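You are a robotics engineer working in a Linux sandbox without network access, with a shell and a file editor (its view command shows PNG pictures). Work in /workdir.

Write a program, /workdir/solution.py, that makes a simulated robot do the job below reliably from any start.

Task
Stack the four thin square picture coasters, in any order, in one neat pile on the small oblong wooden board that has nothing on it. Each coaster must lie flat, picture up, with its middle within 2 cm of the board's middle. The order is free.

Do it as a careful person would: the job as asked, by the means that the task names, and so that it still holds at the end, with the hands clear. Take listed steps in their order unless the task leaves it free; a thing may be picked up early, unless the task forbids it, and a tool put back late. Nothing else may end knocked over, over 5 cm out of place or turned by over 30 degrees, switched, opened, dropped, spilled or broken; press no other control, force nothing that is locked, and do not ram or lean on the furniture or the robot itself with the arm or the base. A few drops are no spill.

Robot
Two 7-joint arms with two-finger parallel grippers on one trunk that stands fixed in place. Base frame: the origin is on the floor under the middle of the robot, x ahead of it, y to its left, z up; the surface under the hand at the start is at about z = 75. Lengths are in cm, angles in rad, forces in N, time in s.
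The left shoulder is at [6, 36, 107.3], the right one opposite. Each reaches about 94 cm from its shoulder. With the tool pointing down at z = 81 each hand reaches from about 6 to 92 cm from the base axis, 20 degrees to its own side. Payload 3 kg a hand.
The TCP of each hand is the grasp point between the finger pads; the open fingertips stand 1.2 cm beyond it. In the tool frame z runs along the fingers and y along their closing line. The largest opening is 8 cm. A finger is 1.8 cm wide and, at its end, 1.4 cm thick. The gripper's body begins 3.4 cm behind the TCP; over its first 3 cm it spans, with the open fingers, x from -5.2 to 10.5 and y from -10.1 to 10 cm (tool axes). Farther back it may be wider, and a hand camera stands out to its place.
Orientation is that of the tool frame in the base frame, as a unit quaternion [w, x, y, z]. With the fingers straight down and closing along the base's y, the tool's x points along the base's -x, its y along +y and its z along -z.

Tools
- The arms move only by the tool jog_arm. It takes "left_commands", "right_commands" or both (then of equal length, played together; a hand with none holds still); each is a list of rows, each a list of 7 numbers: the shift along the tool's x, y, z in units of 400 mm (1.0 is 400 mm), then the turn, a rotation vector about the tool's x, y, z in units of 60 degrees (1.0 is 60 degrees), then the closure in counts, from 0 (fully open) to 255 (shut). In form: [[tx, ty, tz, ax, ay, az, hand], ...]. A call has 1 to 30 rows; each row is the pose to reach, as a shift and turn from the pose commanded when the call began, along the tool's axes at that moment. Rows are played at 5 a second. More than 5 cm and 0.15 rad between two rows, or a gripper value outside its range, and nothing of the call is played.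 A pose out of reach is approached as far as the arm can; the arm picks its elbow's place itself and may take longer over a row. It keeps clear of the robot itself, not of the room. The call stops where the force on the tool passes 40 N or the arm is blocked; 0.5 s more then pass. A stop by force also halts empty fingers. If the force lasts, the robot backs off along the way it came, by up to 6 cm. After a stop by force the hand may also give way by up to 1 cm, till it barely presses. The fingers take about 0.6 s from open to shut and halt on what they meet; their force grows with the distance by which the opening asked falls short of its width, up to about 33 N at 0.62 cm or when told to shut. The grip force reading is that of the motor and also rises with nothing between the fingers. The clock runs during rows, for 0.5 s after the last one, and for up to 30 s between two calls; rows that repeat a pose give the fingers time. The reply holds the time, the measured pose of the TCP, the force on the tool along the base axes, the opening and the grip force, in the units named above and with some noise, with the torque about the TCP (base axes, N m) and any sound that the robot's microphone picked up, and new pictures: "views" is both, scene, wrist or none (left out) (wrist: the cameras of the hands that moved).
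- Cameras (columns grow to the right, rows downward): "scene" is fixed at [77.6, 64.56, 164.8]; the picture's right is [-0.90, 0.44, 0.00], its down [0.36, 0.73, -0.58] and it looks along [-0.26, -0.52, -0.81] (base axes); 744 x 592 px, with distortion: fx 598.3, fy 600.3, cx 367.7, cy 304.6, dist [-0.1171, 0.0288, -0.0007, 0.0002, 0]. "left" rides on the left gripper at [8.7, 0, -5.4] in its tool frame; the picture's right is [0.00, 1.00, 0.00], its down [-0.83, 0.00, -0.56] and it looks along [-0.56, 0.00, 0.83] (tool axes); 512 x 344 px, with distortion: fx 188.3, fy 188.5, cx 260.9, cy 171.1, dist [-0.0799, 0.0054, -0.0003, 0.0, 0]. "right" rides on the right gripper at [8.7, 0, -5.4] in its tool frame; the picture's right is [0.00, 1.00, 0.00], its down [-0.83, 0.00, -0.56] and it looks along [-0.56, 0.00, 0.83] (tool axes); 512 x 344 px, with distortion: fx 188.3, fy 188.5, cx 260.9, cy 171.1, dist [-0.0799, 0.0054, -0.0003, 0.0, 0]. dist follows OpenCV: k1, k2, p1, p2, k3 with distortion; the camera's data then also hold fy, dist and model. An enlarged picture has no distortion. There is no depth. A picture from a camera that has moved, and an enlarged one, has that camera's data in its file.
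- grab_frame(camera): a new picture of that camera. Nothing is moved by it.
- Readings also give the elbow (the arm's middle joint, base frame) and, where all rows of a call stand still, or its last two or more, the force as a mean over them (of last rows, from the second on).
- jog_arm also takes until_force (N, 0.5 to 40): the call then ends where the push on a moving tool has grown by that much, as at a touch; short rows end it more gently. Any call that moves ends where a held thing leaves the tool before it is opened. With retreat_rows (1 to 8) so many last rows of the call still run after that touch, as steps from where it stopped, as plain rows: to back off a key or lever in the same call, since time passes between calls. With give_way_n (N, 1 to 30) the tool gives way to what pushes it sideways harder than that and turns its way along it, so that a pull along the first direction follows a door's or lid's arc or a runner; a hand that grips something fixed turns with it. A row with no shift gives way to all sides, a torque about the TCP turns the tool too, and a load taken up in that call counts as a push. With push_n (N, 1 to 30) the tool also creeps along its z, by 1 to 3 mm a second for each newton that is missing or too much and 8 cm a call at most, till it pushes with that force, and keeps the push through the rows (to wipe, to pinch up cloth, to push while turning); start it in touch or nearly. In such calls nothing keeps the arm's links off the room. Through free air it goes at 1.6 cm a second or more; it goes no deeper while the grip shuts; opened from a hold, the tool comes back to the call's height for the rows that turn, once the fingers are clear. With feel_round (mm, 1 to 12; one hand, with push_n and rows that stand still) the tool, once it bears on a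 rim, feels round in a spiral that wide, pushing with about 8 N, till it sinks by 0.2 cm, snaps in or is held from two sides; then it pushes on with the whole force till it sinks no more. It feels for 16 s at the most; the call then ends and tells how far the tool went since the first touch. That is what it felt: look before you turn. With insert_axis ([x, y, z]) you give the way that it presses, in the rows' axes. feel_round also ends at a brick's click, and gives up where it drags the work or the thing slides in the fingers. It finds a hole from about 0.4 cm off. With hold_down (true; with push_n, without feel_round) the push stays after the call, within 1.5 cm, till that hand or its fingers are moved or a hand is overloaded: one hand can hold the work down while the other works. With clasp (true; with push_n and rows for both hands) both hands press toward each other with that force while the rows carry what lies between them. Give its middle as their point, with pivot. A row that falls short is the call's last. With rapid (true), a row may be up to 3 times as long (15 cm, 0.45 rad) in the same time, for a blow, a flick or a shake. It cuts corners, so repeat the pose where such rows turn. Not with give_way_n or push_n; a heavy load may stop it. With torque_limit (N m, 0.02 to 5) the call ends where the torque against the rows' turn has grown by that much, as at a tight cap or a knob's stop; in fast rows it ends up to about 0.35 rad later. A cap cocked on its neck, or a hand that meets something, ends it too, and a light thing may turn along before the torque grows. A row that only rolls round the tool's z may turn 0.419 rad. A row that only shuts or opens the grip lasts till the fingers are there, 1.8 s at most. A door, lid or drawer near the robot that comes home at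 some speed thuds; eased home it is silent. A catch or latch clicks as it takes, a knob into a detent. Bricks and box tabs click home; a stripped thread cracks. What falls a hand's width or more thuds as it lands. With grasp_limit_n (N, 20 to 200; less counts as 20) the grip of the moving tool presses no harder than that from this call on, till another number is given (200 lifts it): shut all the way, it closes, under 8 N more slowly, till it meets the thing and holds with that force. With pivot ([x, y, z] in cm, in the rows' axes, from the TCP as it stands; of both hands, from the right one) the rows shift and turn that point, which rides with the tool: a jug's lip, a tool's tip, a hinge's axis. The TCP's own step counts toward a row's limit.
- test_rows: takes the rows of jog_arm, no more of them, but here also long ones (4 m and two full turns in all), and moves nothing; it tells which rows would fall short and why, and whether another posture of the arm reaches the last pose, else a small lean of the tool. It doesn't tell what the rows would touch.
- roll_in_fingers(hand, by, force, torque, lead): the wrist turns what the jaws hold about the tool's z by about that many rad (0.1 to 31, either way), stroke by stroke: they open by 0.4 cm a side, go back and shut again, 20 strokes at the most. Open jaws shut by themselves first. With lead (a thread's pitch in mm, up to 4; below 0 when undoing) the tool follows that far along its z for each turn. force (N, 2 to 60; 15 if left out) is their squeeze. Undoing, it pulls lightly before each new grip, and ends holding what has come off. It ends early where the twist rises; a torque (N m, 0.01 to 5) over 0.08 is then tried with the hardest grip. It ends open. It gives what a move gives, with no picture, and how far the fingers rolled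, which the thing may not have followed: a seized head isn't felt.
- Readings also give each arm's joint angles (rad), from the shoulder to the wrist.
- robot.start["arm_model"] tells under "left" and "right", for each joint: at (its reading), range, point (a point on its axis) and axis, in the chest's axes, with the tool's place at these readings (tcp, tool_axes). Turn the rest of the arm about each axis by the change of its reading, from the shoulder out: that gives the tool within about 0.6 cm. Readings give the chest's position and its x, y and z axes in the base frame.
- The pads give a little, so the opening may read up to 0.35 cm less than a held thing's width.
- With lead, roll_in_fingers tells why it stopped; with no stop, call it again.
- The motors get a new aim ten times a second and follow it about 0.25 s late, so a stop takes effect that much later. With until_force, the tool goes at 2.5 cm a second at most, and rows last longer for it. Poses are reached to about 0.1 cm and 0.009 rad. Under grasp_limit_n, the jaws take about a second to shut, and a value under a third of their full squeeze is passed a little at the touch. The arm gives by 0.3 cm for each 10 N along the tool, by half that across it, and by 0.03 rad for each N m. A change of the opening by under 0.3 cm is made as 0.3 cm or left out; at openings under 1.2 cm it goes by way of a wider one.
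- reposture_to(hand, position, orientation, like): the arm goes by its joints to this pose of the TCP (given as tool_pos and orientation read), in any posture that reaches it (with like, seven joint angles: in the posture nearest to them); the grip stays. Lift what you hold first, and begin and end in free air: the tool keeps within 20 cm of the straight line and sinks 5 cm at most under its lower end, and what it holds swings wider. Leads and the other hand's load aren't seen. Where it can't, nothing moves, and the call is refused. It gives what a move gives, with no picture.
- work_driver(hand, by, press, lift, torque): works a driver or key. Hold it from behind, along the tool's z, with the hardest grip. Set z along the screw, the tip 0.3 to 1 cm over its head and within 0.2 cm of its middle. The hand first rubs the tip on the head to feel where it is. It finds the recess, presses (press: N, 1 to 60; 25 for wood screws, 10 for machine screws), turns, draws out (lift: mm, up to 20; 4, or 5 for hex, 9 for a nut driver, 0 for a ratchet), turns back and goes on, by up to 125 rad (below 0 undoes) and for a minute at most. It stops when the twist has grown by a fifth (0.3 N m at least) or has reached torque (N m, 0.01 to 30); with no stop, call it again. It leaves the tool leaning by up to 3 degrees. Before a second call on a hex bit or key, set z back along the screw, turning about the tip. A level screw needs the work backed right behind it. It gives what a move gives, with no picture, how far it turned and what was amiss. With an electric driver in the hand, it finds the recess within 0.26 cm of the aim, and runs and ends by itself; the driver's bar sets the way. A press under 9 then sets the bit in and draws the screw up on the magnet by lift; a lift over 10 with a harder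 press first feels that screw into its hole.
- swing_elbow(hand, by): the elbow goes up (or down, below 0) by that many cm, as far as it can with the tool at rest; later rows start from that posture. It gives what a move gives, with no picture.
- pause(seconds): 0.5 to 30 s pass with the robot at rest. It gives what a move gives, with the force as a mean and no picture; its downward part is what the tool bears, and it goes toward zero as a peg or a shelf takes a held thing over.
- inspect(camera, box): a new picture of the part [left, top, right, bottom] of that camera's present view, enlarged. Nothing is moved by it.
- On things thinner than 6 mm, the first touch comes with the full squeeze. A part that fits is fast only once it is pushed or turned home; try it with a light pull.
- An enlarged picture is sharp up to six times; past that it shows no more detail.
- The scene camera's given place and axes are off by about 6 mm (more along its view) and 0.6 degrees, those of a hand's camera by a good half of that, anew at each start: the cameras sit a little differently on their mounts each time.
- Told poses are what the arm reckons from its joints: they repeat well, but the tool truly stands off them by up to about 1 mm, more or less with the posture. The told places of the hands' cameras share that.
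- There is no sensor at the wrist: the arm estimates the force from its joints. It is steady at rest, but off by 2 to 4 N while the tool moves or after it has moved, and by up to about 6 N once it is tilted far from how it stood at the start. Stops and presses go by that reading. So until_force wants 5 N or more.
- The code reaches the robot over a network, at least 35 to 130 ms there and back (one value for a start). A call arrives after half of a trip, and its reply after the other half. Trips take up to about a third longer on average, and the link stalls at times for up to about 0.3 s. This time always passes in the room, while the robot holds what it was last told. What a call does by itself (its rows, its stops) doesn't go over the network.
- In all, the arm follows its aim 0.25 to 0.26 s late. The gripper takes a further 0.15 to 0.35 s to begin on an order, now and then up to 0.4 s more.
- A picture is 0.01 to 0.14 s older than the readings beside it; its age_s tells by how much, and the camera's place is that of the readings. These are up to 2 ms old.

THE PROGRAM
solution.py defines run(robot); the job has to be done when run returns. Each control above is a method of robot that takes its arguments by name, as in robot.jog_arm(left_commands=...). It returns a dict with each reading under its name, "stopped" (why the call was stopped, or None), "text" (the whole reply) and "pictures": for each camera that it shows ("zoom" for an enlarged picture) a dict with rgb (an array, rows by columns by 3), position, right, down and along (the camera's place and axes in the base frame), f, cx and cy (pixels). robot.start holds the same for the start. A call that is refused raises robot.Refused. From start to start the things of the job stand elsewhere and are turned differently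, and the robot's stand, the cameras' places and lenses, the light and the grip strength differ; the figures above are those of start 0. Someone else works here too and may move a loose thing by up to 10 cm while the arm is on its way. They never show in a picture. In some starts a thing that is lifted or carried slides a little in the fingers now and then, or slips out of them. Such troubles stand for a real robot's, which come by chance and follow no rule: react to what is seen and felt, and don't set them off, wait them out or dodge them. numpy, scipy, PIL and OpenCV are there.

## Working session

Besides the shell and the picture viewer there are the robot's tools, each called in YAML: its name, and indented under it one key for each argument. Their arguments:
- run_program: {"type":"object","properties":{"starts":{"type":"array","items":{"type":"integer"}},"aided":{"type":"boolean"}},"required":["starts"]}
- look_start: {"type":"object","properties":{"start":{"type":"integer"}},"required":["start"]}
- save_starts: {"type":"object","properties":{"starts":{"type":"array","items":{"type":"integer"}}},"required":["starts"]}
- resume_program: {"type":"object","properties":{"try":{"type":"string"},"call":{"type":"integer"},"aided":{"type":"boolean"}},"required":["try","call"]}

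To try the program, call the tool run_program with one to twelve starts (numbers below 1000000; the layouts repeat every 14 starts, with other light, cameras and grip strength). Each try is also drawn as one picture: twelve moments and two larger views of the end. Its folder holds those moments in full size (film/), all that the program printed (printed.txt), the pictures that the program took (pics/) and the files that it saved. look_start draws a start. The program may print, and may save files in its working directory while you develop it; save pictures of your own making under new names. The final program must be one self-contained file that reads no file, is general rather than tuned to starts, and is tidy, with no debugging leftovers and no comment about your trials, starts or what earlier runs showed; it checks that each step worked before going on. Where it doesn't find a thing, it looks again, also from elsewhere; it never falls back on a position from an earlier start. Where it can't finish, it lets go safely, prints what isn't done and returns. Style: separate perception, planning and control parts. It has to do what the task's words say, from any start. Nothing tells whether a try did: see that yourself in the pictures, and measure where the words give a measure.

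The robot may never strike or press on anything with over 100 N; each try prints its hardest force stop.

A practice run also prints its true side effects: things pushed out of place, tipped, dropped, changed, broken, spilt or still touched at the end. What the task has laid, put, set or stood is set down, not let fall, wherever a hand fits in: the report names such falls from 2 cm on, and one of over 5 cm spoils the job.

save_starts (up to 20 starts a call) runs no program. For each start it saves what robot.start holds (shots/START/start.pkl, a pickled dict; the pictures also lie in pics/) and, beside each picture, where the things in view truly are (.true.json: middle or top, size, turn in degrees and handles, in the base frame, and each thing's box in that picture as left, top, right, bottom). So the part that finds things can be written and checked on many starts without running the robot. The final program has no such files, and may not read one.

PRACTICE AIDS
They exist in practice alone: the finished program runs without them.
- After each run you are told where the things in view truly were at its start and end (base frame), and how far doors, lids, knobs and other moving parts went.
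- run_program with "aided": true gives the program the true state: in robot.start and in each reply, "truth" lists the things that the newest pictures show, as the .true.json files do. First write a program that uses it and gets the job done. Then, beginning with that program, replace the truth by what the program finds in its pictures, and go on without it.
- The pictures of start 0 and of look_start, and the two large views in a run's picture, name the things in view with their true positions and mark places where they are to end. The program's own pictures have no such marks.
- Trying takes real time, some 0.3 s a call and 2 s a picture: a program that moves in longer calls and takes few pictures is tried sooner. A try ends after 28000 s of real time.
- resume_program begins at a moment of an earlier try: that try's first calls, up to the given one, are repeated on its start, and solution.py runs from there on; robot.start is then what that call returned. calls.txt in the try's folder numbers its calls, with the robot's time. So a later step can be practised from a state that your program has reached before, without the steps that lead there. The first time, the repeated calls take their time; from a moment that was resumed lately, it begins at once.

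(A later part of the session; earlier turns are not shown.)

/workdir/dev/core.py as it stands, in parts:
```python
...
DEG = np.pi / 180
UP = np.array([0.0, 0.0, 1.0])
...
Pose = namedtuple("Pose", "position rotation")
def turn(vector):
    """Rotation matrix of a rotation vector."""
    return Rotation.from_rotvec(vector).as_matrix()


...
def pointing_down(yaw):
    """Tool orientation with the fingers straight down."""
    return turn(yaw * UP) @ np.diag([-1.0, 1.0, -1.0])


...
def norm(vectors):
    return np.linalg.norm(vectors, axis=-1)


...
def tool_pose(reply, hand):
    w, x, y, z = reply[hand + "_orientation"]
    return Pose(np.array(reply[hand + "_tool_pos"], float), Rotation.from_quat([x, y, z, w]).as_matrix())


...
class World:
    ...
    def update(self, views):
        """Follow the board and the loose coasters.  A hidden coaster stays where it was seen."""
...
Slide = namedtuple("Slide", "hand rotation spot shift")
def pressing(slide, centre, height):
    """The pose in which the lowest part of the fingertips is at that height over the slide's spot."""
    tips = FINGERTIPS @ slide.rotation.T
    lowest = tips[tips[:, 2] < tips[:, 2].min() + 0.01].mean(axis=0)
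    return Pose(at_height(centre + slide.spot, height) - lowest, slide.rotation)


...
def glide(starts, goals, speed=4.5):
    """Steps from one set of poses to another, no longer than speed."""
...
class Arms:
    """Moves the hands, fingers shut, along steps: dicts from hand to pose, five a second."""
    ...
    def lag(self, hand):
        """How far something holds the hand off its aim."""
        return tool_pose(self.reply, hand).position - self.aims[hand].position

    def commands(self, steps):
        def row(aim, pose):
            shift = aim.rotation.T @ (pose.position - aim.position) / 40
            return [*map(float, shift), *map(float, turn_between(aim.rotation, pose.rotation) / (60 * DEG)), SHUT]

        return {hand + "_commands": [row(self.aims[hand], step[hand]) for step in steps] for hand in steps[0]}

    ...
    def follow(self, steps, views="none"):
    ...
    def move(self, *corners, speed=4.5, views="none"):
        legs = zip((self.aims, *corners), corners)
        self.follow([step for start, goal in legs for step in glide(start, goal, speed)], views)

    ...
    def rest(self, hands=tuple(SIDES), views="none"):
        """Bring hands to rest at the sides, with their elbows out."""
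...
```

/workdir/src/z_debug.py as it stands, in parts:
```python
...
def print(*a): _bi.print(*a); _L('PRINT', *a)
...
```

```bash
cd /workdir && cat > dev/rep.py <<'EOF'
import pickle, sys, numpy as np, json, cv2, os
np.set_printoptions(precision=2, suppress=True, linewidth=220)
def load(d, rgb=False):
    out={}
    with open(d+'/replies.pkl','rb') as f:
        while True:
            try: n,r=pickle.load(f)
            except EOFError: break
            out[n]=r
    if rgb:
        import glob
        for n,r in out.items():
            for cam,p in r['pictures'].items():
                p['file']=p.get('file')
    return out
if __name__=='__main__':
    R=load(sys.argv[1])
    for n in map(int,sys.argv[3:]):
        r=R[n]; h=sys.argv[2]
        print(n,r['clock'],'p',np.array(r[h+'_tool_pos']),'F',np.array(r[h+'_ft_force']),'M',np.array(r[h+'_moment']),'w',r[h+'_grip_width'],r[h+'_finger_force'],'J',np.array(r[h+'_joint angles']), (r['stopped'] or '')[:20])
EOF
python3 dev/rep.py runs/010_start8 left 18 19 20 21 25 26 27 42 43 44 48 49 50 54 55 56 60 61 62; python3 dev/rep.py runs/010_start8 right 87 88 89 93 94 95 99 100 101 105 106 107 66 67 68 69 70
python3 - <<'EOF'
import sys; sys.path.insert(0,'/workdir/dev')
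from rep import *
R=load('/workdir/runs/010_start8')
print(R[21]['text']); print(R[20]['text']); print(R[70]['text']); print(R[64]['text']); print(R[19]['pictures'])
EOF
```

```text
18 61.8 p [47.77 22.85 87.93] F [ 2.  -0.1  0.2] M [ 0.36 -0.1   0.13] w 0.0 17.0 J [-0.93  0.41  1.31  2.45 -0.91  0.98 -0.5 ] 
19 63.3 p [47.82 22.91 79.41] F [ 1.4 -0.4 -0.5] M [ 0.24  0.02 -0.05] w 0.0 17.4 J [-0.66  0.62  0.99  2.4  -1.18  0.94 -0.31] 
20 66.2 p [47.75 22.98 76.94] F [-2.3  2.  12.2] M [0.24 0.04 0.04] w 0.0 17.2 J [-0.61  0.68  0.92  2.37 -1.24  0.93 -0.27] 
21 70.1 p [51.72 22.84 76.96] F [0.9 0.5 2.1] M [ 0.14  0.02 -0.14] w 0.07 1.0 J [-0.58  0.74  0.9   2.26 -1.23  0.97 -0.34] stopped in row 17 (l
25 79.4 p [51.42 22.75 79.43] F [ 1.1 -0.4 -0.7] M [ 0.05 -0.05  0.25] w 0.0 0.1 J [-0.6   0.67  0.94  2.29 -1.15  0.98 -0.37] 
26 82.2 p [51.52 22.69 76.96] F [-2.8  3.5 12. ] M [ 0.08 -0.08  0.11] w 0.0 0.0 J [-0.55  0.72  0.88  2.26 -1.21  0.96 -0.34] 
27 83.5 p [51.93 22.63 76.93] F [-1.   1.   0.6] M [ 0.   -0.21 -0.02] w 0.0 0.1 J [-0.55  0.73  0.87  2.25 -1.21  0.96 -0.35] stopped in row 4 (le
42 124.0 p [44.39 39.97 79.37] F [-0.6  0.7 -0.1] M [ 0.22 -0.19  0.1 ] w 0.0 0.0 J [-1.33  0.64  1.18  2.61 -1.48  0.92 -0.49] 
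43 126.8 p [44.35 39.95 76.95] F [-1.5  3.1 13.7] M [0.06 0.03 0.16] w 0.0 0.0 J [-1.25  0.7   1.08  2.58 -1.55  0.93 -0.43] 
44 129.2 p [45.51 38.41 76.95] F [1.7 1.8 2.8] M [-0.26  0.04  0.2 ] w 0.0 0.1 J [-1.2   0.73  1.08  2.54 -1.53  0.96 -0.42] stopped in row 10 (l
48 137.8 p [45.43 38.53 79.51] F [0.9 0.2 0.1] M [0.05 0.   0.04] w 0.0 0.0 J [-1.24  0.62  1.14  2.57 -1.43  0.92 -0.47] 
49 140.6 p [45.4  38.61 76.96] F [-0.8  2.8 13.6] M [-0.04  0.15  0.17] w 0.0 0.1 J [-1.16  0.68  1.04  2.55 -1.51  0.92 -0.42] 
50 143.6 p [46.98 36.34 76.97] F [ 1.6  0.4 -1.5] M [-0.03  0.16  0.12] w 0.0 0.0 J [-1.09  0.72  1.05  2.49 -1.48  0.97 -0.4 ] stopped in row 12 (l
54 152.4 p [47.94 35.37 79.4 ] F [-0.4  0.6 -0.2] M [ 0.01 -0.08 -0.06] w 0.0 0.0 J [-1.07  0.64  1.08  2.49 -1.36  0.93 -0.45] 
55 155.2 p [47.97 35.36 76.95] F [-3.4  2.4 12.7] M [ 0.04 -0.04  0.07] w 0.0 0.0 J [-1.    0.7   1.    2.46 -1.43  0.93 -0.41] 
56 159.9 p [50.8  31.27 76.97] F [0.1 0.1 0.6] M [ 0.25 -0.04 -0.05] w 0.0 0.0 J [-0.88  0.77  1.    2.36 -1.38  1.   -0.39] stopped in row 21 (l
60 168.2 p [50.79 31.37 79.42] F [ 1.  -0.8  0.5] M [0.07 0.06 0.06] w 0.0 0.1 J [-0.92  0.69  1.05  2.38 -1.31  0.99 -0.44] 
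61 171.0 p [50.81 31.45 76.94] F [-1.1  2.2 12.8] M [0.   0.09 0.2 ] w 0.0 0.1 J [-0.86  0.74  0.97  2.36 -1.37  0.98 -0.4 ] 
62 175.7 p [53.47 27.13 76.95] F [0.5 0.6 0.2] M [ 0.17  0.06 -0.08] w 0.0 0.0 J [-0.74  0.82  0.97  2.24 -1.33  1.05 -0.39] stopped in row 21 (l
87 241.1 p [ 40.27 -42.64  79.33] F [-0.6 -1.3 -1.1] M [ 0.13 -0.27 -0.02] w 0.0 17.4 J [-1.3   0.38  1.05  2.72 -1.44  0.67 -0.51] 
88 244.0 p [ 40.29 -42.55  76.95] F [-3.9 -1.6 13.5] M [ 0.15 -0.23  0.24] w 0.0 17.0 J [-1.22  0.48  0.95  2.69 -1.56  0.71 -0.42] 
89 246.5 p [ 41.48 -40.93  76.95] F [-2.3 -0.6  4.9] M [ 0.22 -0.32  0.11] w 0.0 0.0 J [-1.17  0.51  0.96  2.66 -1.52  0.75 -0.41] stopped in row 10 (r
93 255.9 p [ 41.55 -41.09  79.41] F [-0.6 -2.5 -0.7] M [ 0.1  -0.24  0.14] w 0.0 0.0 J [-2.17 -0.34  2.16  2.81 -0.45  0.17 -1.11] 
94 258.7 p [ 41.58 -40.97  76.97] F [-2.1 -2.4  9.7] M [-0.12 -0.06  0.02] w 0.0 0.1 J [-2.29 -0.43  2.31  2.79 -0.4   0.08 -1.12] 
95 260.8 p [ 42.48 -39.76  76.96] F [ 0.5 -1.  -1.8] M [-0.06 -0.11  0.22] w 0.0 0.1 J [-2.29 -0.43  2.33  2.76 -0.38  0.12 -1.1 ] stopped in row 8 (ri
99 269.8 p [ 42.37 -40.02  79.42] F [-0.6  1.1 -1.4] M [-0.34 -0.09 -0.11] w 0.0 0.0 J [-2.18 -0.34  2.19  2.78 -0.43  0.19 -1.1 ] 
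100 272.6 p [ 42.36 -39.97  76.95] F [-3.7 -2.  12.9] M [-0.14 -0.12  0.05] w 0.0 0.1 J [-2.29 -0.43  2.33  2.77 -0.38  0.11 -1.11] 
101 274.1 p [ 42.75 -39.35  76.95] F [-1.1 -0.3 -1.6] M [-0.16 -0.24  0.21] w 0.0 0.1 J [-2.29 -0.43  2.34  2.75 -0.37  0.13 -1.1 ] stopped in row 5 (ri
105 283.1 p [ 42.75 -39.44  79.4 ] F [-0.2  1.  -1.2] M [-0.19 -0.37  0.07] w 0.0 0.0 J [-2.18 -0.34  2.22  2.77 -0.41  0.2  -1.11] 
106 285.9 p [ 42.72 -39.4   76.96] F [-3.5 -4.1 11.9] M [ 0.02 -0.26  0.04] w 0.0 0.1 J [-2.29 -0.43  2.35  2.75 -0.35  0.12 -1.12] 
107 287.0 p [ 42.79 -39.33  76.95] F [ 0.1 -2.6 -0.2] M [ 0.25 -0.09 -0.08] w 0.0 0.0 J [-2.29 -0.43  2.35  2.75 -0.35  0.13 -1.12] stopped in row 3 (ri
66 186.1 p [56.13 19.92 81.02] F [1.1 1.7 0.1] M [-0.22  0.18 -0.01] w 0.0 17.5 J [ 0.16  1.11  0.82  1.53 -1.15  0.6  -0.86] 
67 187.2 p [56.19 19.98 78.5 ] F [0.2 2.2 0.5] M [-0.5  -0.18 -0.05] w 0.0 17.7 J [ 0.18  1.15  0.79  1.5  -1.16  0.57 -0.86] 
68 189.5 p [56.26 19.97 76.67] F [-2.  -0.6  7.7] M [-0.43  0.1  -0.13] w 0.0 17.5 J [ 0.2   1.18  0.76  1.47 -1.17  0.56 -0.86] 
69 191.7 p [55.5  20.77 76.68] F [ 1.1 -3.8  2.1] M [-0.19 -0.14 -0.18] w 0.0 17.6 J [ 0.22  1.19  0.78  1.46 -1.19  0.57 -0.83] 
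70 197.1 p [63.92 11.91 80.18] F [-0.8  0.2 -3.4] M [-0.1  -0.13  0.02] w 0.0 17.0 J [ 0.14  1.04  0.68  1.51 -1.16  0.62 -0.38] 
clock: 70.1
left_tool_pos: [51.72, 22.84, 76.96]
left_orientation: [-0.121, 0.697, 0.697, 0.121]
left_ft_force: [0.9, 0.5, 2.1]
left_moment: [0.14, 0.02, -0.14]
left_grip_width: 0.07
left_finger_force: 1.0
left_joint angles: [-0.579, 0.738, 0.899, 2.258, -1.229, 0.972, -0.335]
left_elbow: [30.5, 44.3, 127.19]
right_tool_pos: [60.0, -37.0, 102.99]
right_orientation: [0.0, -0.706, 0.708, -0.001]
right_ft_force: [-0.4, -1.3, -1.2]
right_moment: [0.14, -0.04, -0.1]
right_grip_width: 0.0
right_finger_force: 16.8
right_joint angles: [-1.456, 0.735, 1.637, 2.1, -0.791, 1.229, -1.038]
right_elbow: [16.59, -55.68, 131.09]
left joints allow a turn about the tool's z of: [3.316, -2.443]
chest position: [0.01, 0.01, 107.31]
chest axes: [[1.0, 0.0, -0.0001], [0.0, 1.0, 0.0], [0.0001, 0.0, 1.0]]
stops so far: 1, the hardest at 40 N
stopped in row 17 (left hand): the force on the tool passed its limit at 40 N (the readings are from after the stop); the commanded pose is now the measured one
clock: 66.2
left_tool_pos: [47.75, 22.98, 76.94]
left_orientation: [-0.122, 0.696, 0.697, 0.122]
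left_ft_force: [-2.3, 2.0, 12.2]
left_moment: [0.24, 0.04, 0.04]
left_grip_width: 0.0
left_finger_force: 17.2
left_joint angles: [-0.609, 0.677, 0.918, 2.374, -1.241, 0.93, -0.271]
left_elbow: [29.22, 44.22, 128.8]
right_tool_pos: [59.97, -37.0, 103.01]
right_orientation: [0.0, -0.706, 0.708, -0.001]
right_ft_force: [-1.8, -1.0, -1.0]
right_moment: [-0.1, -0.17, -0.1]
right_grip_width: 0.0
right_finger_force: 17.3
right_joint angles: [-1.456, 0.735, 1.637, 2.1, -0.791, 1.229, -1.038]
right_elbow: [16.59, -55.68, 131.09]
left joints allow a turn about the tool's z of: [3.316, -2.443]
chest position: [-0.03, 0.01, 107.31]
chest axes: [[1.0, 0.0, 0.0003], [0.0, 1.0, 0.0], [-0.0003, 0.0, 1.0]]
clock: 197.1
left_tool_pos: [59.88, 23.11, 80.36]
left_orientation: [0.137, 0.592, 0.786, 0.116]
left_ft_force: [0.6, 0.3, -0.7]
left_moment: [0.09, -0.04, -0.16]
left_grip_width: 0.0
left_finger_force: 0.0
left_joint angles: [-2.649, -0.49, 2.862, 2.382, -0.295, -0.063, -0.728]
left_elbow: [26.4, 27.6, 131.38]
left hand out of reach, approached as far as the arm can: row 24 (row 24: joint 3 at its end (1 is at the shoulder); short by 1.6 cm and 0.052 rad)
right_tool_pos: [63.92, 11.91, 80.18]
right_orientation: [-0.161, 0.759, -0.626, 0.079]
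right_ft_force: [-0.8, 0.2, -3.4]
right_moment: [-0.1, -0.13, 0.02]
right_grip_width: 0.0
right_finger_force: 17.0
right_joint angles: [0.143, 1.038, 0.679, 1.51, -1.164, 0.625, -0.382]
right_elbow: [35.4, -26.49, 117.8]
left joints allow a turn about the tool's z of: [3.316, -2.967]
right joints allow a turn about the tool's z of: [3.142, -3.316]
chest position: [0.0, 0.01, 107.31]
chest axes: [[1.0, -0.0001, 0.0001], [0.0001, 1.0, 0.0], [-0.0001, 0.0, 1.0]]
stops so far: 6, the hardest at 40 N
every row is in reach
{'left': {'position': array([47.79, 29.18, 87.43]), 'right': array([1., 0., 0.]), 'down': array([ 0.  , -0.97,  0.25]), 'along': array([ 0.  , -0.25, -0.97]), 'f': 188.3, 'cx': 260.9, 'cy': 171.1, 'fy': 188.5, 'dist': array([-0.08,  0.01, -0.  ,  0.  ,  0.  ]), 'model': 'radial', 'age_s': 0.024}}
```

```bash
cd /workdir && for s in 5 13 0; do echo == $s; grep -v 'joints allow' runs/010_start$s/log.txt | grep -v find_slabs | grep -v update | cut -c1-200 | head -70; done
```

```text
== 5
[  0   0.0] SURVEY 3 views
[  7  23.8] STACK S([52.2  18.41] -8 z75.00 s0.88) Clasp([52.2  18.41] -8 lean 0 back 1.4)
[ 11  40.0]   feel_table 75.00 -> None lag [ 0.01 -0.02  0.29] [-0.    0.02  0.24]
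[ 12  42.2]   close 75.00 -> None lag [ 0.12  0.41 -0.02] [ 0.08 -0.33 -0.1 ]
[ 13  48.2]   carry [59.35 -1.53] 0.28 77.60 both -> None lag [-0.03  0.28 -0.1 ] [ 0.22 -0.4  -0.05]
[ 17  56.6] STACK S([ 63.36 -27.43] -22 z75.00 s0.96) Clasp([ 63.36 -27.43] -22 lean 15 back 3.4)
[ 21  67.7]   feel_table 75.00 -> None lag [-0.05 -0.05  0.27] [-0.02 -0.    0.22]
[ 22  69.8]   close 75.00 -> None lag [0.21 0.3  0.01] [-0.03 -0.27 -0.01]
[ 24  77.2]   carry [59.35 -1.53] 0.28 78.10 both -> None lag [-0.03  0.27 -0.11] [ 0.13 -0.31 -0.02]
[ 28  85.5] SLIDE S([ 86.56 -17.84] -13 z75.00 s0.88) Slide(right [-15.   -25.98 150.  ] spot [0.39 1.62] shift [-15.   4.])
[ 37 117.1] STACK S([ 71.09 -13.49] -13 z75.00 s0.88) Clasp([ 71.09 -13.49] -13 lean 10 back 3.0)
[ 41 126.5]   feel_table 75.00 -> None lag [ 0.   -0.03  0.24] [0.01 0.   0.2 ]
[ 42 128.7]   close 75.00 -> None lag [ 0.2   0.34 -0.05] [ 0.03 -0.32  0.  ]
[ 43 134.3]   carry [59.35 -1.53] 0.28 78.60 both -> None lag [-0.02  0.26 -0.1 ] [ 0.14 -0.39 -0.06]
[ 47 142.7] SLIDE S([87.15  6.12] 28 z75.00 s0.95) Slide(left [  -7.76  -28.98 -195.  ] spot [-1.47 -0.77] shift [-14.   6.])
[ 55 170.6] SLIDE S([72.41 12.32] 28 z75.00 s0.95) Slide(left [  -5.18  -19.32 -195.  ] spot [0. 0.] shift [-5.  4.])
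[ 62 192.0] STACK S([67.18 16.45] 28 z75.00 s0.95) Clasp([67.18 16.45] 28 lean 10 back 3.0)
[ 66 202.0]   feel_table 75.00 -> None lag [ 0.02 -0.01  0.26] [-0.    0.01  0.21]
[ 67 204.2]   close 75.00 -> None lag [-0.03  0.27  0.  ] [ 0.23 -0.32  0.04]
[ 68 210.2]   carry [59.35 -1.53] 0.28 79.10 both -> None lag [ 0.03  0.31 -0.14] [ 0.12 -0.29 -0.07]
[ 71 218.5] PRINT 4 of 4 coasters are stacked
[ 71 218.5] real 650 s, cpu 16 s
== 13
[  0   0.0] SURVEY 3 views
[  7  24.0] SLIDE S([ 63.04 -28.72] 8 z75.00 s0.88) Slide(right [-20.   0.  90.] spot [0. 0.] shift [0. 3.])
[ 14  46.9] STACK S([ 63.17 -25.61] 9 z75.00 s0.88) Clasp([ 63.17 -25.61] 9 lean 10 back 3.0)
[ 18  57.3]   feel_table 75.00 -> None lag [ 0.01 -0.01  0.21] [0.   0.01 0.23]
[ 19  59.5]   close 75.00 -> None lag [0.09 0.29 0.06] [ 0.06 -0.37 -0.02]
[ 21  69.2]   carry [71.2  11.96] -0.01 77.60 both -> None lag [ 0.07  0.34 -0.12] [ 0.07 -0.32 -0.07]
[ 23  74.2]   stack raised the coaster is not on the middle of the board 
[ 23  74.2] PRINT Setback: the coaster is not on the middle of the board
[ 24  78.5] SURVEY []
[ 36 124.0] SLIDE S([ 65.51 -42.01] -21 z75.00 s0.96) Slide(right [-19.32  -5.18 105.  ] spot [-0.61 -1.55] shift [-4. 15.])
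[ 38 136.1]   slide raised a coaster is not where it was 
[ 38 136.1] PRINT Setback: a coaster is not where it was
[ 39 139.2] SURVEY []
[ 51 184.7] SLIDE S([ 65.49 -41.94] -21 z75.00 s0.95) Slide(right [-17.32  10.    60.  ] spot [-0.6  -1.55] shift [-3. 15.])
[ 60 219.6] STACK S([ 62.72 -26.92] -20 z75.00 s0.95) Clasp([ 62.72 -26.92] -20 lean 15 back 3.4)
[ 64 230.1]   feel_table 75.00 -> None lag [-0.01 -0.01  0.23] [-0.06  0.    0.23]
[ 65 232.3]   close 75.00 -> None lag [0.19 0.28 0.02] [-0.05 -0.3  -0.03]
[ 67 242.0]   carry [71.2  11.96] -0.01 77.60 both -> None lag [ 0.04  0.36 -0.03] [ 0.17 -0.24 -0.04]
[ 70 251.2] SURVEY []
[ 82 295.2] SLIDE S([52.3  47.96] -30 z75.00 s0.88) Slide(left [ 20.   0. -90.] spot [0. 0.] shift [  3. -15.])
[ 86 311.7]   slide raised a move ended early: stopped in row 23 (left hand): the force on the tool passed its limit at 40 N (the readings are from after the stop); the commanded pose is now the measu
[ 86 311.7] PRINT Setback: a move ended early: stopped in row 23 (left hand): the force on the tool passed its limit at 40 N (the readings are from after the stop); the commanded pose is now the measu
[ 87 314.7] SURVEY []
[ 98 357.1] SLIDE S([53.41 42.87] -29 z75.00 s0.88) Slide(left [ 20.   0. -90.] spot [0.82 1.45] shift [  2. -15.])
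[106 384.2] SLIDE S([55.74 28.07] -29 z75.00 s0.88) Slide(left [ 20.   0. -90.] spot [0. 0.] shift [ 1. -3.])
[113 398.3] STACK S([56.82 25.18] -29 z75.00 s0.88) Clasp([56.82 25.18] -29 lean 0 back 3.0)
[117 408.9]   feel_table 75.00 -> None lag [0.04 0.06 0.26] [ 0.01 -0.09  0.27]
[118 411.1]   close 75.00 -> None lag [0.22 0.35 0.01] [-0.07 -0.3  -0.17]
[119 417.3]   carry [71.2  11.96] -0.01 78.10 both -> None lag [ 0.16  0.4  -0.05] [ 0.12 -0.31 -0.15]
[122 426.6] SURVEY []
[133 470.3] SLIDE S([89.41 33.03] -6 z75.00 s0.96) Slide(left [  21.21  -21.21 -135.  ] spot [-1.84 -1.47] shift [-15.  -5.])
[135 479.2]   slide raised a coaster has moved by 6.0 cm 
[135 479.2] PRINT Setback: a coaster has moved by 6.0 cm
[136 483.4] SURVEY []
[147 526.0] SLIDE S([88.7  23.64] -7 z75.00 s0.93) Slide(left [   0.  -30. -180.] spot [0. 0.] shift [-15.   2.])
[155 555.8] SLIDE S([73.08 25.63] -8 z75.00 s0.93) Slide(left [   0.  -20. -180.] spot [ 1.65 -0.23] shift [-12.   0.])
[164 583.8] STACK S([60.49 25.51] -8 z75.00 s0.93) Clasp([60.49 25.51] -8 lean 0 back 3.0)
[168 594.2]   feel_table 75.00 -> None lag [ 0.03 -0.01  0.23] [ 0.02 -0.07  0.28]
[169 596.4]   close 75.00 -> None lag [ 0.04  0.35 -0.07] [ 0.09 -0.37 -0.12]
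[170 601.8]   carry [71.2  11.96] -0.01 78.60 both -> None lag [ 0.03  0.28 -0.04] [ 0.06 -0.42 -0.18]
[173 611.1] PRINT 3 of 4 coasters are stacked
[173 611.1] real 1804 s, cpu 68 s
== 0
[  0   0.0] SURVEY 3 views
[  7  23.6] STACK S([ 56.45 -13.63] -29 z75.00 s0.96) Clasp([ 56.45 -13.63] -29 lean 0 back 1.4)
[ 11  39.6]   feel_table 75.00 -> None lag [ 0.01 -0.01  0.28] [-0.02 -0.04  0.25]
[ 12  41.8]   close 75.00 -> None lag [ 0.22  0.35 -0.02] [-0.11 -0.26 -0.04]
[ 13  46.9]   carry [59.24  4.55] 0.22 77.60 both -> None lag [-0.01  0.34 -0.11] [ 0.21 -0.36 -0.03]
[ 15  51.7]   stack raised the coaster is not on the middle of the board 
[ 15  51.7] PRINT Setback: the coaster is not on the middle of the board
[ 16  55.3] SURVEY []
[ 27  99.6] SLIDE S([ 79.79 -17.75] -4 z75.00 s0.93) Slide(right [-14.14 -14.14 135.  ] spot [0. 0.] shift [-7.  5.])
[ 34 125.7] SLIDE S([ 75.39 -15.25] -2 z75.00 s0.93) Slide(right [-14.14 -14.14 135.  ] spot [0. 0.] shift [-3.  2.])
[ 41 141.3] STACK S([ 72.39 -13.15] -2 z75.00 s0.93) Clasp([ 72.39 -13.15] -2 lean 10 back 3.0)
[ 45 150.8]   feel_table 75.00 -> None lag [-0.02  0.02  0.25] [ 0.01 -0.03  0.22]
[ 46 153.0]   close 75.00 -> None lag [ 0.19  0.32 -0.07] [ 0.03 -0.35 -0.  ]
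[ 47 159.0]   carry [59.24  4.55] 0.22 77.60 both -> None lag [ 0.07  0.34 -0.07] [ 0.17 -0.3  -0.04]
[ 49 163.7]   stack raised the coaster is not on the middle of the board 
[ 49 163.7] PRINT Setback: the coaster is not on the middle of the board
[ 50 167.3] SURVEY []
[ 62 213.0] SLIDE S([71.72 29.65] -19 z75.00 s0.97) Slide(left [ 20.   0. -90.] spot [0. 0.] shift [-8. -5.])
[ 70 241.3] STACK S([64.29 25.04] -19 z75.00 s0.97) Clasp([64.29 25.04] -19 lean 10 back 3.0)
[ 71 246.6]   stack raised a coaster is not where it was 
[ 71 246.6] PRINT Setback: a coaster is not where it was
[ 72 251.9] SURVEY []
[ 85 298.4] STACK S([64.2  24.89] -19 z75.00 s0.94) Clasp([64.2  24.89] -19 lean 0 back 3.0)
[ 89 315.6]   feel_table 75.00 -> None lag [-0.    0.02  0.28] [0.   0.04 0.27]
[ 90 317.8]   close 75.00 -> None lag [0.14 0.46 0.02] [ 0.02 -0.25 -0.06]
[ 91 323.8]   carry [59.24  4.55] 0.22 77.60 both -> None lag [ 0.02  0.34 -0.02] [ 0.18 -0.36 -0.08]
[ 93 328.6]   stack raised the coaster is not on the middle of the board 
[ 93 328.6] PRINT Setback: the coaster is not on the middle of the board
[ 94 332.3] SURVEY []
[105 376.1] SLIDE S([54.79 44.4 ] -10 z75.00 s0.85) Slide(left [ 20.   0. -90.] spot [0.28 1.64] shift [  0. -16.])
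[113 406.5] SLIDE S([55.36 28.7 ] -10 z75.00 s0.85) Slide(left [ 20.   0. -90.] spot [0. 0.] shift [ 0. -3.])
[117 413.2]   slide raised a move ended early: stopped in row 4 (left hand): the force on the tool passed its limit at 40 N (the readings are from after the stop); the commanded pose is now the measur
[117 413.2] PRINT Setback: a move ended early: stopped in row 4 (left hand): the force on the tool passed its limit at 40 N (the readings are from after the stop); the commanded pose is now the measur
[118 416.4] SURVEY []
[129 459.8] SLIDE S([55.27 28.49] -10 z75.00 s0.94) Slide(left [ 20.   0. -90.] spot [0. 0.] shift [ 0. -3.])
[136 480.4] STACK S([55.43 25.72] -10 z75.00 s0.94) Clasp([55.43 25.72] -10 lean 0 back 1.4)
[140 490.9]   feel_table 75.00 -> None lag [0.08 0.1  0.27] [-0.06 -0.02  0.26]
[141 493.0]   close 75.00 -> None lag [0.13 0.4  0.01] [-0.03 -0.3  -0.09]
[142 498.8]   carry [59.24  4.55] 0.22 77.60 both -> None lag [ 0.09  0.35 -0.12] [ 0.1  -0.38 -0.05]
[144 503.8]   stack raised the coaster is not on the middle of the board 
[144 503.8] PRINT Setback: the coaster is not on the middle of the board
[145 507.4] SURVEY []
[156 553.8] PRINT 0 of 4 coasters are stacked
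[156 553.8] real 1655 s, cpu 81 s
```

```bash
cd /workdir && grep -rh "hardest" runs/*/printed.txt runs/*/log.txt 2>/dev/null | cut -c1-200 | sort | uniq -c | sort -rn | head; ls runs; ls dev; python3 - <<'EOF'
import json
print(json.dumps(json.load(open('/workdir/shots/8/pics/000_scene.true.json')))[:1800])
EOF
```

```text
     12    NOTE ['stops so far: 1, the hardest at 40 N']
002_start0
003_start4
004_start8
005_start12
005_start7
005_start8
006_start1
006_start11
006_start13
006_start15
006_start19
006_start20
006_start22
006_start23
006_start36
006_start5
006_start6
006_start9
007_start28
007_start29
007_start31
007_start32
007_start33
007_start34
007_start37
007_start38
007_start39
007_start40
007_start41
007_start50
008_start0
008_start1
008_start2
008_start3
009_start0
009_start1
009_start2
009_start3
010_start0
010_start13
010_start5
010_start8
anamap.py
build.sh
caps.py
core.py
e1.py
e2.py
e3.py
e4.py
e5.py
e6.py
e7.py
e8.py
fake.py
ik.py
lib0.py
mont.py
rep.py
t1.py
t2.py
t3.py
t4.py
topv.py
worlds.pkl
{"time_s": 0.0, "things": [{"name": "coaster", "centre": [41.8, -41.6, 75.2], "size": [9.5, 9.5, 0.5], "yaw": -70.0, "tilt": 0, "foot_top_z": [75.0, 75.5], "box": [200, 399, 273, 464]}, {"name": "fruit board", "centre": [83.8, 3.8, 75.6], "size": [19.0, 11.0, 1.2], "yaw": 143.0, "tilt": 0, "foot_top_z": [75.0, 76.2], "box": [534, 366, 630, 469]}, {"name": "coaster", "centre": [45.4, 38.4, 75.2], "size": [9.5, 9.5, 0.5], "yaw": -139.0, "tilt": 0, "foot_top_z": [75.0, 75.5], "box": [497, 206, 540, 235]}, {"name": "coaster", "centre": [66.7, -14.7, 75.2], "size": [9.5, 9.5, 0.5], "yaw": -22.0, "tilt": 0, "foot_top_z": [75.0, 75.5], "box": [407, 392, 478, 455]}, {"name": "coaster", "centre": [47.9, 22.6, 75.2], "size": [9.5, 9.5, 0.5], "yaw": 142.0, "tilt": 0, "foot_top_z":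 [75.0, 75.5], "box": [460, 243, 513, 279]}, {"name": "table sponge", "centre": [68.5, -37.0, 76.7], "corners": [[64.5, -32.8, 76.9], [66.2, -42.2, 76.9], [72.5, -41.1, 76.9], [70.8, -31.7, 76.9]], "top_z": 78.4, "box": [325, 478, 394, 554]}, {"name": "lid", "centre": [82.0, -34.0, 84.9], "size": [6.0, 5.9, 1.5], "yaw": -100.0, "tilt": 0, "foot_top_z": [84.1, 85.6], "box": [420, 524, 464, 570]}, {"name": "damson jam jar", "centre": [82.0, -34.0, 80.1], "size": [7.0, 7.0, 10.3], "yaw": -100.0, "tilt": 0, "foot_top_z": [75.0, 85.3], "box": [413, 534, 464, 588]}, {"name": "orange", "centre": [78.3, 47.1, 79.2], "size": [7.8, 7.8, 7.4], "yaw": 134.0, "tilt": 20, "foot_top_z": [73.9, 84.5], "box": [649, 244, 687, 279]}, {"name": "apple", "centre": [72.2, 54.5, 78.9], "size": [7.2, 7.2, 6.6], "yaw": 132.0, "tilt": 10, "foot_top_z": [75.0, 82.9], "box": [640, 215, 674, 248]}, {"name": "speckled bowl", "centre": [78.2, 52.5, 79.1], "size": [30.2, 29.4, 8.2], "yaw": 90.0, "tilt": 0, "foot_top_z": [75.0, 83.2], "bo
```

```bash
cd /workdir && cp solution.py dev/sol_010.py && cat > dev/e9.py <<'EOF'

import builtins
np.set_printoptions(precision=2, suppress=True, linewidth=220)
def truth(rep, near):
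    t = rep.get('truth'); t = t.get('things', t) if isinstance(t, dict) else t
    c = min((x for x in t if x['name'] == 'coaster'), key=lambda x: norm(np.array(x['centre'][:2]) - near))
    return np.array(c['centre'][:2]), c['yaw']
def run(robot):
    global SHUT
    arms = Arms(robot)
    mode = int(round(robot.start['pictures']['scene']['f'] * 10)) 
    arms.rest()
    c, y = truth(robot.start, np.array([47.9, 22.6]))
    hand = 'left'
    variants = [('base', (0, 20), .38, .25, 255, {}), ('p.2', (0, 20), .2, .25, 255, {}), ('w4', (0, 20), .3, .25, 128, {}),
                ('corner', (14, 14), .3, .25, 255, {}), ('roll', (15, 0), .3, .25, 255, {}), ('p30', (0, 30), .3, .25, 255, {}),
                ('p10', (0, 10), .3, .25, 255, {}), ('push6', (0, 20), .15, .25, 255, dict(push_n=6)), ('p.1', (0, 20), .1, .25, 255, {})]
    for name, tilt, press, step, grip, kw in variants:
        SHUT = grip
        rot = pointing_down(-90 * DEG) @ turn(np.array([*tilt, 0]) * DEG)
        for goal in ([55, 22], [55, 16], [49, 21]):
            shift = np.array(goal) - c
            shift *= max(1, 4 / norm(shift))
            sl = Slide(hand, rot, np.zeros(2), shift)
            at = lambda h, s=0.: {hand: pressing(sl, c + s * shift, 75.5 + h)}
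            try:
                arms.move(at(1.0), speed=3.5)
                arms.follow(glide(arms.aims, at(0.3), 1.0) + glide(at(0.3), at(-press), 0.25))
                f0, l0 = np.array(arms.reply[hand + '_ft_force']), arms.lag(hand)
                n = min(30, int(norm(shift) / step) + 1)
                steps = [at(-press, s) for s in np.linspace(0, 1, n + 1)[1:]]
                arms.reply = robot.jog_arm(**arms.commands(steps), **kw)
                stop = arms.reply['stopped']
                f1 = np.array(arms.reply[hand + '_ft_force'])
                if stop or kw: arms.aims[hand] = tool_pose(arms.reply, hand)
                else: arms.aims.update(steps[-1])
                l1 = arms.lag(hand)
                arms.move({hand: Pose(arms.aims[hand].position + 1.3 * UP, rot)}, speed=1, views='wrist')
            except Setback as e:
                print('SETBACK', e); continue
            c2, y2 = truth(arms.reply, c)
            print('%-7s shift %s moved %s (%.2f) dyaw %d  F0 %s lag %.2f F1 %s lag %s %s' % (name, shift, c2 - c, norm(c2 - c) / norm(shift), y2 - y, f0, l0[2], f1, l1, (stop or '')[:18]))
            c, y = c2, y2
    print([l for l in arms.reply['text'].split('\n') if 'stops' in l])
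EOF
cat dev/core.py dev/e9.py > solution.py
```

```text
(no output)
```

run_program:
  starts: [8,22,36]
  aided: true

```text
start 8: the program ran to its end; ended at 243 s after 111 calls; force stops 6, the hardest at 40 N; side effects: none; picture: runs/011_start8/film.png
truly, at the start (base frame, cm): coaster middle [41.8, -41.6, 75.2], turned -70.0 degrees; fruit board middle [83.8, 3.8, 75.6], turned 143.0 degrees; coaster middle [45.4, 38.4, 75.2], turned -139.0 degrees; coaster middle [66.7, -14.7, 75.2], turned -22.0 degrees; coaster middle [47.9, 22.6, 75.2], turned 142.0 degrees; table sponge middle [68.5, -37.0, 76.7]; lid middle [82.0, -34.0, 84.9], turned -100.0 degrees; damson jam jar middle [82.0, -34.0, 80.1], turned -100.0 degrees; orange middle [78.3, 47.1, 79.2], turned 134.0 degrees; apple middle [72.2, 54.5, 78.9], turned 132.0 degrees; speckled bowl middle [78.2, 52.5, 79.1], turned 90.0 degrees
truly, at the end (base frame, cm): coaster middle [41.8, -41.6, 75.2], turned -70.0 degrees; fruit board middle [83.8, 3.8, 75.6], turned 143.0 degrees; coaster middle [45.4, 38.4, 75.2], turned -139.0 degrees; coaster middle [66.7, -14.7, 75.2], turned -22.0 degrees; coaster middle [49.8, 20.5, 75.2], turned 141.0 degrees; table sponge middle [68.5, -37.0, 76.7]; lid middle [82.0, -34.0, 84.9], turned -100.0 degrees; damson jam jar middle [82.0, -34.0, 80.1], turned -100.0 degrees; cream jug middle [72.6, -57.2, 81.0], turned 150.0 degrees; shell dish middle [84.0, -46.0, 76.5], turned 90.0 degrees; orange middle [78.3, 47.1, 79.2], turned 134.0 degrees; apple middle [72.2, 54.5, 78.9], turned 132.0 degrees; speckled bowl middle [78.2, 52.5, 79.1], turned 90.0 degrees; walnut middle [95.3, -43.0, 76.3], turned -117.0 degrees
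d [-5.3  4.4] (0.90) dyaw 0  F0 [-2.1  2.2  9. ] lag 0.30 F1 [ 4.3 -2.6  6.7] lag [ 0.19 -0.13  0.32] 
corner  shift [5.3 1.3] moved [4.6 0.9] (0.86) dyaw 0  F0 [-3.3  1.7 10.5] lag 0.27 F1 [-3.5 -1.2  9.3] lag [-0.01 -0.02  0.29] 
corner  shift [ 0.7 -5.6] moved [ 0.7 -4.9] (0.88) dyaw 0  F0 [-0.3  3.1  9.3] lag 0.29 F1 [0.3 5.5 9.5] lag [0.1  0.12 0.3 ] 
corner  shift [-6.   4.3] moved [-5.1  3.8] (0.86) dyaw 0  F0 [-0.8  1.2  8.4] lag 0.31 F1 [ 3.1 -2.1  7.7] lag [ 0.18 -0.07  0.28] 
roll    shift [5.1 1.5] moved [4.6 1.2] (0.89) dyaw 0  F0 [-1.6  2.4  9.8] lag 0.31 F1 [-3.1 -0.5 10.3] lag [-0.01 -0.09  0.31] 
roll    shift [ 0.5 -5.7] moved [ 0.3 -0.7] (0.13) dyaw 0  F0 [-2.   2.7  9.2] lag 0.31 F1 [-0.6  1.2  7.4] lag [0. 0. 0.] stopped in row 5 (
roll    shift [-5.8  0. ] moved [-4.6 -0.2] (0.79) dyaw 0  F0 [-0.1  1.9 10.2] lag 0.31 F1 [ 6.4  0.5 10.6] lag [ 0.31 -0.02  0.33] 
p30     shift [4.8 1.2] moved [1.6 0.2] (0.33) dyaw 0  F0 [-2.7  3.2 12.4] lag 0.30 F1 [ 0.5  0.4 -0.6] lag [0. 0. 0.] stopped in row 10 
p30     shift [ 3.2 -5. ] moved [ 3.1 -4.9] (0.98) dyaw 0  F0 [-1.5  1.6  8.2] lag 0.30 F1 [-2.8  3.9  8.1] lag [0.   0.13 0.3 ] 
p30     shift [-5.9  4.9] moved [-5.2  4.5] (0.90) dyaw 0  F0 [-0.1  0.   6.8] lag 0.32 F1 [ 3.1 -4.6  7.3] lag [ 0.16 -0.14  0.32] 
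p10     shift [5.3 1.4] moved [1.2 0.1] (0.22) dyaw -1  F0 [-0.7  1.8  9.3] lag 0.31 F1 [ 1.  -0.8 -0.3] lag [0. 0. 0.] stopped in row 9 (
p10     shift [ 4.1 -4.7] moved [0.1 0. ] (0.02) dyaw 0  F0 [-0.8  2.6  8.4] lag 0.31 F1 [0.7 1.4 3. ] lag [0. 0. 0.] stopped in row 3 (
p10     shift [-3.96  0.59] moved [-3.2  0.3] (0.80) dyaw 0  F0 [-1.4  1.7  9.2] lag 0.32 F1 [ 5.2 -0.7  7.9] lag [ 0.21 -0.08  0.32] 
push6   shift [7.2 1. ] moved [5.4 0.7] (0.75) dyaw 0  F0 [0.5 1.5 4. ] lag 0.16 F1 [-2.8 -0.3  6.5] lag [0. 0. 0.] 
push6   shift [ 1.8 -5.7] moved [ 1.8 -5.4] (0.95) dyaw 0  F0 [-2.3  2.6  8.6] lag 0.16 F1 [0.8 5.2 8.9] lag [0. 0. 0.] 
push6   shift [-6.   4.7] moved [-4.9  3.9] (0.82) dyaw 0  F0 [-2.6  3.5 13. ] lag 0.14 F1 [ 2.5 -2.   2.2] lag [0. 0. 0.] 
p.1     shift [4.9 1.8] moved [4.3 1.4] (0.87) dyaw 0  F0 [-1.2  3.7  9.5] lag 0.11 F1 [-3.9 -1.9  9.1] lag [-0.06 -0.13  0.1 ] 
p.1     shift [ 0.6 -5.6] moved [ 0.7 -5.3] (0.95) dyaw 0  F0 [-0.5  2.4  8.6] lag 0.11 F1 [0.8 4.8 7.2] lag [0.13 0.12 0.11] 
p.1     shift [-6.1  4.7] moved [-5.3  4.2] (0.88) dyaw 0  F0 [-0.7  2.1  7.4] lag 0.11 F1 [ 5.  -2.1  6.9] lag [ 0.14 -0.23  0.1 ] 
['stops so far: 6, the hardest at 40 N']

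start 22: the program ran to its end; ended at 261 s after 111 calls; force stops 5, the hardest at 40 N; side effects: none; picture: runs/011_start22/film.png
truly, at the start (base frame, cm): coaster middle [41.8, -41.6, 75.2], turned -70.0 degrees; fruit board middle [83.8, 3.8, 75.6], turned 143.0 degrees; coaster middle [45.4, 38.4, 75.2], turned -139.0 degrees; coaster middle [66.7, -14.7, 75.2], turned -22.0 degrees; coaster middle [47.9, 22.6, 75.2], turned 142.0 degrees; table sponge middle [68.5, -37.0, 76.7]; lid middle [82.0, -34.0, 84.9], turned -100.0 degrees; damson jam jar middle [82.0, -34.0, 80.1], turned -100.0 degrees; orange middle [78.3, 47.1, 79.2], turned 134.0 degrees; apple middle [72.2, 54.5, 78.9], turned 132.0 degrees; cream jug middle [72.6, -57.2, 81.0], turned 150.0 degrees; shell dish middle [84.0, -46.0, 76.5], turned 90.0 degrees; speckled bowl middle [78.2, 52.5, 79.1], turned 90.0 degrees
truly, at the end (base frame, cm): coaster middle [41.8, -41.6, 75.2], turned -70.0 degrees; fruit board middle [83.8, 3.8, 75.6], turned 143.0 degrees; coaster middle [45.4, 38.4, 75.2], turned -139.0 degrees; coaster middle [66.7, -14.7, 75.2], turned -22.0 degrees; coaster middle [50.3, 20.0, 75.2], turned 140.0 degrees; table sponge middle [68.5, -37.0, 76.7]; lid middle [82.0, -34.0, 84.9], turned -100.0 degrees; damson jam jar middle [82.0, -34.0, 80.1], turned -100.0 degrees; cream jug middle [72.6, -57.2, 81.0], turned 150.0 degrees; shell dish middle [84.0, -46.0, 76.5], turned 90.0 degrees; orange middle [78.3, 47.1, 79.2], turned 134.0 degrees; apple middle [72.2, 54.5, 78.9], turned 132.0 degrees; speckled bowl middle [78.2, 52.5, 79.1], turned 90.0 degrees; walnut middle [95.3, -43.0, 76.3], turned -117.0 degrees
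.6  4.6] (0.94) dyaw -1  F0 [-2.   3.5  8. ] lag 0.32 F1 [ 2.3 -2.5  7.5] lag [ 0.2  -0.19  0.3 ] 
corner  shift [5.6 1.3] moved [5.  1.1] (0.89) dyaw 1  F0 [-3.3  0.9  9.4] lag 0.27 F1 [-3.3 -3.1 10. ] lag [-0.06 -0.15  0.29] 
corner  shift [ 0.6 -5.8] moved [ 0.6 -5.5] (0.95) dyaw 0  F0 [-4.4  1.6 11.4] lag 0.28 F1 [-0.4  4.9  7. ] lag [0.12 0.06 0.29] 
corner  shift [-6.   4.7] moved [-5.1  3.9] (0.84) dyaw 0  F0 [-3.1  2.7  8.8] lag 0.29 F1 [ 4.4 -3.5  8. ] lag [ 0.2  -0.18  0.26] 
roll    shift [5.1 1.8] moved [4.4 1.3] (0.85) dyaw -1  F0 [-3.   1.2  9. ] lag 0.32 F1 [-5.2 -0.9  9.6] lag [-0.04 -0.15  0.31] 
roll    shift [ 0.7 -5.5] moved [ 0.8 -4.6] (0.84) dyaw 0  F0 [-4.7  2.   8.4] lag 0.32 F1 [-1.9  5.9 11.6] lag [0.13 0.07 0.29] 
roll    shift [-6.1  4.1] moved [-5.2  3.4] (0.85) dyaw 0  F0 [-3.7  1.5  8.9] lag 0.29 F1 [ 3.3 -2.1  7.9] lag [ 0.19 -0.2   0.3 ] 
p30     shift [5.1 1.7] moved [4.7 1.5] (0.92) dyaw 0  F0 [-3.5  1.5 10.6] lag 0.31 F1 [-5.6 -1.3 12.7] lag [-0.1  -0.18  0.28] 
p30     shift [ 0.4 -5.8] moved [ 0.6 -5.4] (0.93) dyaw 0  F0 [-3.5  1.2 10.2] lag 0.30 F1 [ 0.   5.3 10.3] lag [0.17 0.13 0.3 ] 
p30     shift [-6.2  4.6] moved [-5.8  4.1] (0.92) dyaw 0  F0 [-2.3  0.9  9. ] lag 0.30 F1 [ 2.9 -3.   7.6] lag [ 0.11 -0.21  0.3 ] 
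p10     shift [5.6 1.5] moved [0.8 0.1] (0.14) dyaw -1  F0 [-3.5  1.9  9.2] lag 0.31 F1 [-1.1  0.4  2.3] lag [0. 0. 0.] stopped in row 6 (
p10     shift [ 4.8 -4.6] moved [ 2.2 -2.2] (0.47) dyaw 0  F0 [-3.1  1.9 10.1] lag 0.31 F1 [0.4 0.4 1.8] lag [0. 0. 0.] stopped in row 17 
p10     shift [-3.4  2.6] moved [-2.8  2.1] (0.82) dyaw 0  F0 [-2.5  0.6  9.9] lag 0.31 F1 [ 1.7 -2.4  7.5] lag [ 0.15 -0.14  0.32] 
push6   shift [5.4 1.5] moved [4.9 1.2] (0.90) dyaw 0  F0 [ 0.7 -0.5  6.2] lag 0.15 F1 [-1.1 -1.3  1.5] lag [0. 0. 0.] 
push6   shift [ 0.5 -5.7] moved [ 0.5 -5.2] (0.91) dyaw 0  F0 [-0.7  0.5  9.1] lag 0.16 F1 [ 0.3  6.6 12.8] lag [0. 0. 0.] 
push6   shift [-6.   4.5] moved [-4.7  3.6] (0.79) dyaw 0  F0 [-4.6  1.7 13.8] lag 0.15 F1 [ 2.3 -2.9  5.4] lag [0. 0. 0.] 
p.1     shift [4.7 1.9] moved [2.8 1. ] (0.59) dyaw 0  F0 [-1.4  1.4  9.2] lag 0.14 F1 [-1.6 -0.3 -0.2] lag [0. 0. 0.] stopped in row 17 
p.1     shift [ 1.9 -5.1] moved [ 1.7 -4.4] (0.87) dyaw 0  F0 [-2.  -2.2  3.7] lag 0.12 F1 [-0.9  0.7  3.1] lag [-0.02 -0.11  0.09] 
p.1     shift [-5.8  4.3] moved [-4.5  3.3] (0.77) dyaw 0  F0 [-0.3 -2.5  2.4] lag 0.11 F1 [ 2.2 -1.2  4. ] lag [ 0.03 -0.1   0.12] 
['stops so far: 5, the hardest at 40 N']

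start 36: the program ran to its end; ended at 248 s after 111 calls; force stops 4, the hardest at 40 N; side effects: none; picture: runs/011_start36/film.png
truly, at the start (base frame, cm): coaster middle [41.8, -41.6, 75.2], turned -70.0 degrees; fruit board middle [83.8, 3.8, 75.6], turned 143.0 degrees; coaster middle [45.4, 38.4, 75.2], turned -139.0 degrees; coaster middle [66.7, -14.7, 75.2], turned -22.0 degrees; coaster middle [47.9, 22.6, 75.2], turned 142.0 degrees; table sponge middle [68.5, -37.0, 76.7]; lid middle [82.0, -34.0, 84.9], turned -100.0 degrees; damson jam jar middle [82.0, -34.0, 80.1], turned -100.0 degrees; shell dish middle [84.0, -46.0, 76.5], turned 90.0 degrees; cream jug middle [72.6, -57.2, 81.0], turned 150.0 degrees; walnut middle [96.2, -32.6, 76.3], turned -17.0 degrees
truly, at the end (base frame, cm): coaster middle [41.8, -41.6, 75.2], turned -70.0 degrees; fruit board middle [83.8, 3.8, 75.6], turned 143.0 degrees; coaster middle [45.4, 38.4, 75.2], turned -139.0 degrees; coaster middle [66.7, -14.7, 75.2], turned -22.0 degrees; coaster middle [51.3, 19.7, 75.2], turned 141.0 degrees; table sponge middle [68.5, -37.0, 76.7]; lid middle [82.0, -34.0, 84.9], turned -100.0 degrees; damson jam jar middle [82.0, -34.0, 80.1], turned -100.0 degrees; cream jug middle [72.6, -57.2, 81.0], turned 150.0 degrees; shell dish middle [84.0, -46.0, 76.5], turned 90.0 degrees; orange middle [78.3, 47.1, 79.2], turned 134.0 degrees; apple middle [72.2, 54.5, 78.9], turned 132.0 degrees; speckled bowl middle [78.2, 52.5, 79.1], turned 90.0 degrees; walnut middle [95.3, -43.0, 76.3], turned -117.0 degrees
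oved [-5.4  4.3] (0.90) dyaw 0  F0 [-1.7  4.6 12.3] lag 0.31 F1 [ 3.7 -2.4 10.5] lag [ 0.09 -0.26  0.31] 
corner  shift [5.3 1.4] moved [4.8 1.1] (0.90) dyaw 0  F0 [-1.9  4.5 10.8] lag 0.27 F1 [-6.6 -2.2  8.6] lag [-0.11 -0.15  0.29] 
corner  shift [ 0.5 -5.7] moved [ 0.6 -4.9] (0.86) dyaw 0  F0 [-1.5  2.8  8.8] lag 0.28 F1 [-2.2  7.8 12.3] lag [0.07 0.18 0.29] 
corner  shift [-6.1  4.2] moved [-5.3  3.6] (0.87) dyaw 0  F0 [-4.8  3.6  8.3] lag 0.28 F1 [ 5.6 -2.   9. ] lag [ 0.05 -0.09  0.3 ] 
roll    shift [5.2 1.6] moved [4.4 1.1] (0.83) dyaw 0  F0 [-3.5  2.5  9.4] lag 0.28 F1 [-6.4 -1.3 13.3] lag [-0.16 -0.12  0.29] 
roll    shift [ 0.8 -5.5] moved [ 0.9 -5. ] (0.91) dyaw 0  F0 [-4.   3.5  9.9] lag 0.29 F1 [-2.4  8.2 11. ] lag [0.04 0.13 0.3 ] 
roll    shift [-6.1  4.5] moved [-5.   3.6] (0.81) dyaw 0  F0 [-3.5  4.3 11.8] lag 0.28 F1 [ 4.6 -2.7  7.7] lag [ 0.11 -0.14  0.29] 
p30     shift [4.9 1.9] moved [4.8 1.7] (0.97) dyaw 0  F0 [-1.6  3.7 12.6] lag 0.30 F1 [-5.5 -1.6 12. ] lag [-0.14 -0.24  0.31] 
p30     shift [ 0.1 -5.8] moved [ 0.3 -5.5] (0.95) dyaw 0  F0 [-3.3  3.5 11.5] lag 0.30 F1 [-0.8  7.6 11.2] lag [0.12 0.19 0.31] 
p30     shift [-6.2  4.7] moved [-6.   4.6] (0.97) dyaw 0  F0 [-4.5  4.7 12.7] lag 0.31 F1 [ 3.1 -3.9  9.4] lag [ 0.16 -0.21  0.32] 
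p10     shift [5.8 1.1] moved [ 0.  -0.1] (0.02) dyaw -1  F0 [-1.9  2.7  8.3] lag 0.31 F1 [-0.2 -0.4 -1.6] lag [0. 0. 0.] stopped in row 4 (
p10     shift [ 5.8 -4.8] moved [ 0.1 -0.1] (0.02) dyaw 0  F0 [-2.   2.8 10.6] lag 0.30 F1 [-0.4  1.5  1.4] lag [0. 0. 0.] stopped in row 2 (
p10     shift [-2.83  2.83] moved [-2.3  2.3] (0.81) dyaw 0  F0 [-2.3  3.  10.4] lag 0.29 F1 [ 2.1 -3.9 11.2] lag [ 0.16 -0.19  0.31] 
push6   shift [ 8. -1.] moved [ 7.2 -1. ] (0.90) dyaw 0  F0 [-1.9  1.1  5.5] lag 0.13 F1 [-5.3  2.3  8.5] lag [0. 0. 0.] 
push6   shift [ 0.8 -6. ] moved [ 0.8 -5.4] (0.90) dyaw 0  F0 [-2.2  4.8 13.9] lag 0.17 F1 [-1.8  7.9 12.1] lag [0. 0. 0.] 
push6   shift [-6.   4.4] moved [-5.1  3.4] (0.82) dyaw 0  F0 [-5.4  4.7 14.9] lag 0.15 F1 [ 2.4 -1.9  3.1] lag [0. 0. 0.] 
p.1     shift [5.1 2. ] moved [4.6 1.6] (0.89) dyaw 0  F0 [0.2 1.6 6.2] lag 0.12 F1 [-2.7 -0.1  6.8] lag [ 0.03 -0.01  0.1 ] 
p.1     shift [ 0.5 -5.6] moved [ 0.6 -4.7] (0.84) dyaw 0  F0 [-2.3  2.6  6.9] lag 0.12 F1 [-2.   7.   9.8] lag [0.01 0.11 0.13] 
p.1     shift [-6.1  4.1] moved [-3.8  2.8] (0.64) dyaw 0  F0 [-2.7  1.8  7.7] lag 0.12 F1 [ 1.3 -3.1  7.8] lag [ 0.   -0.03  0.11] 
['stops so far: 4, the hardest at 40 N']
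```

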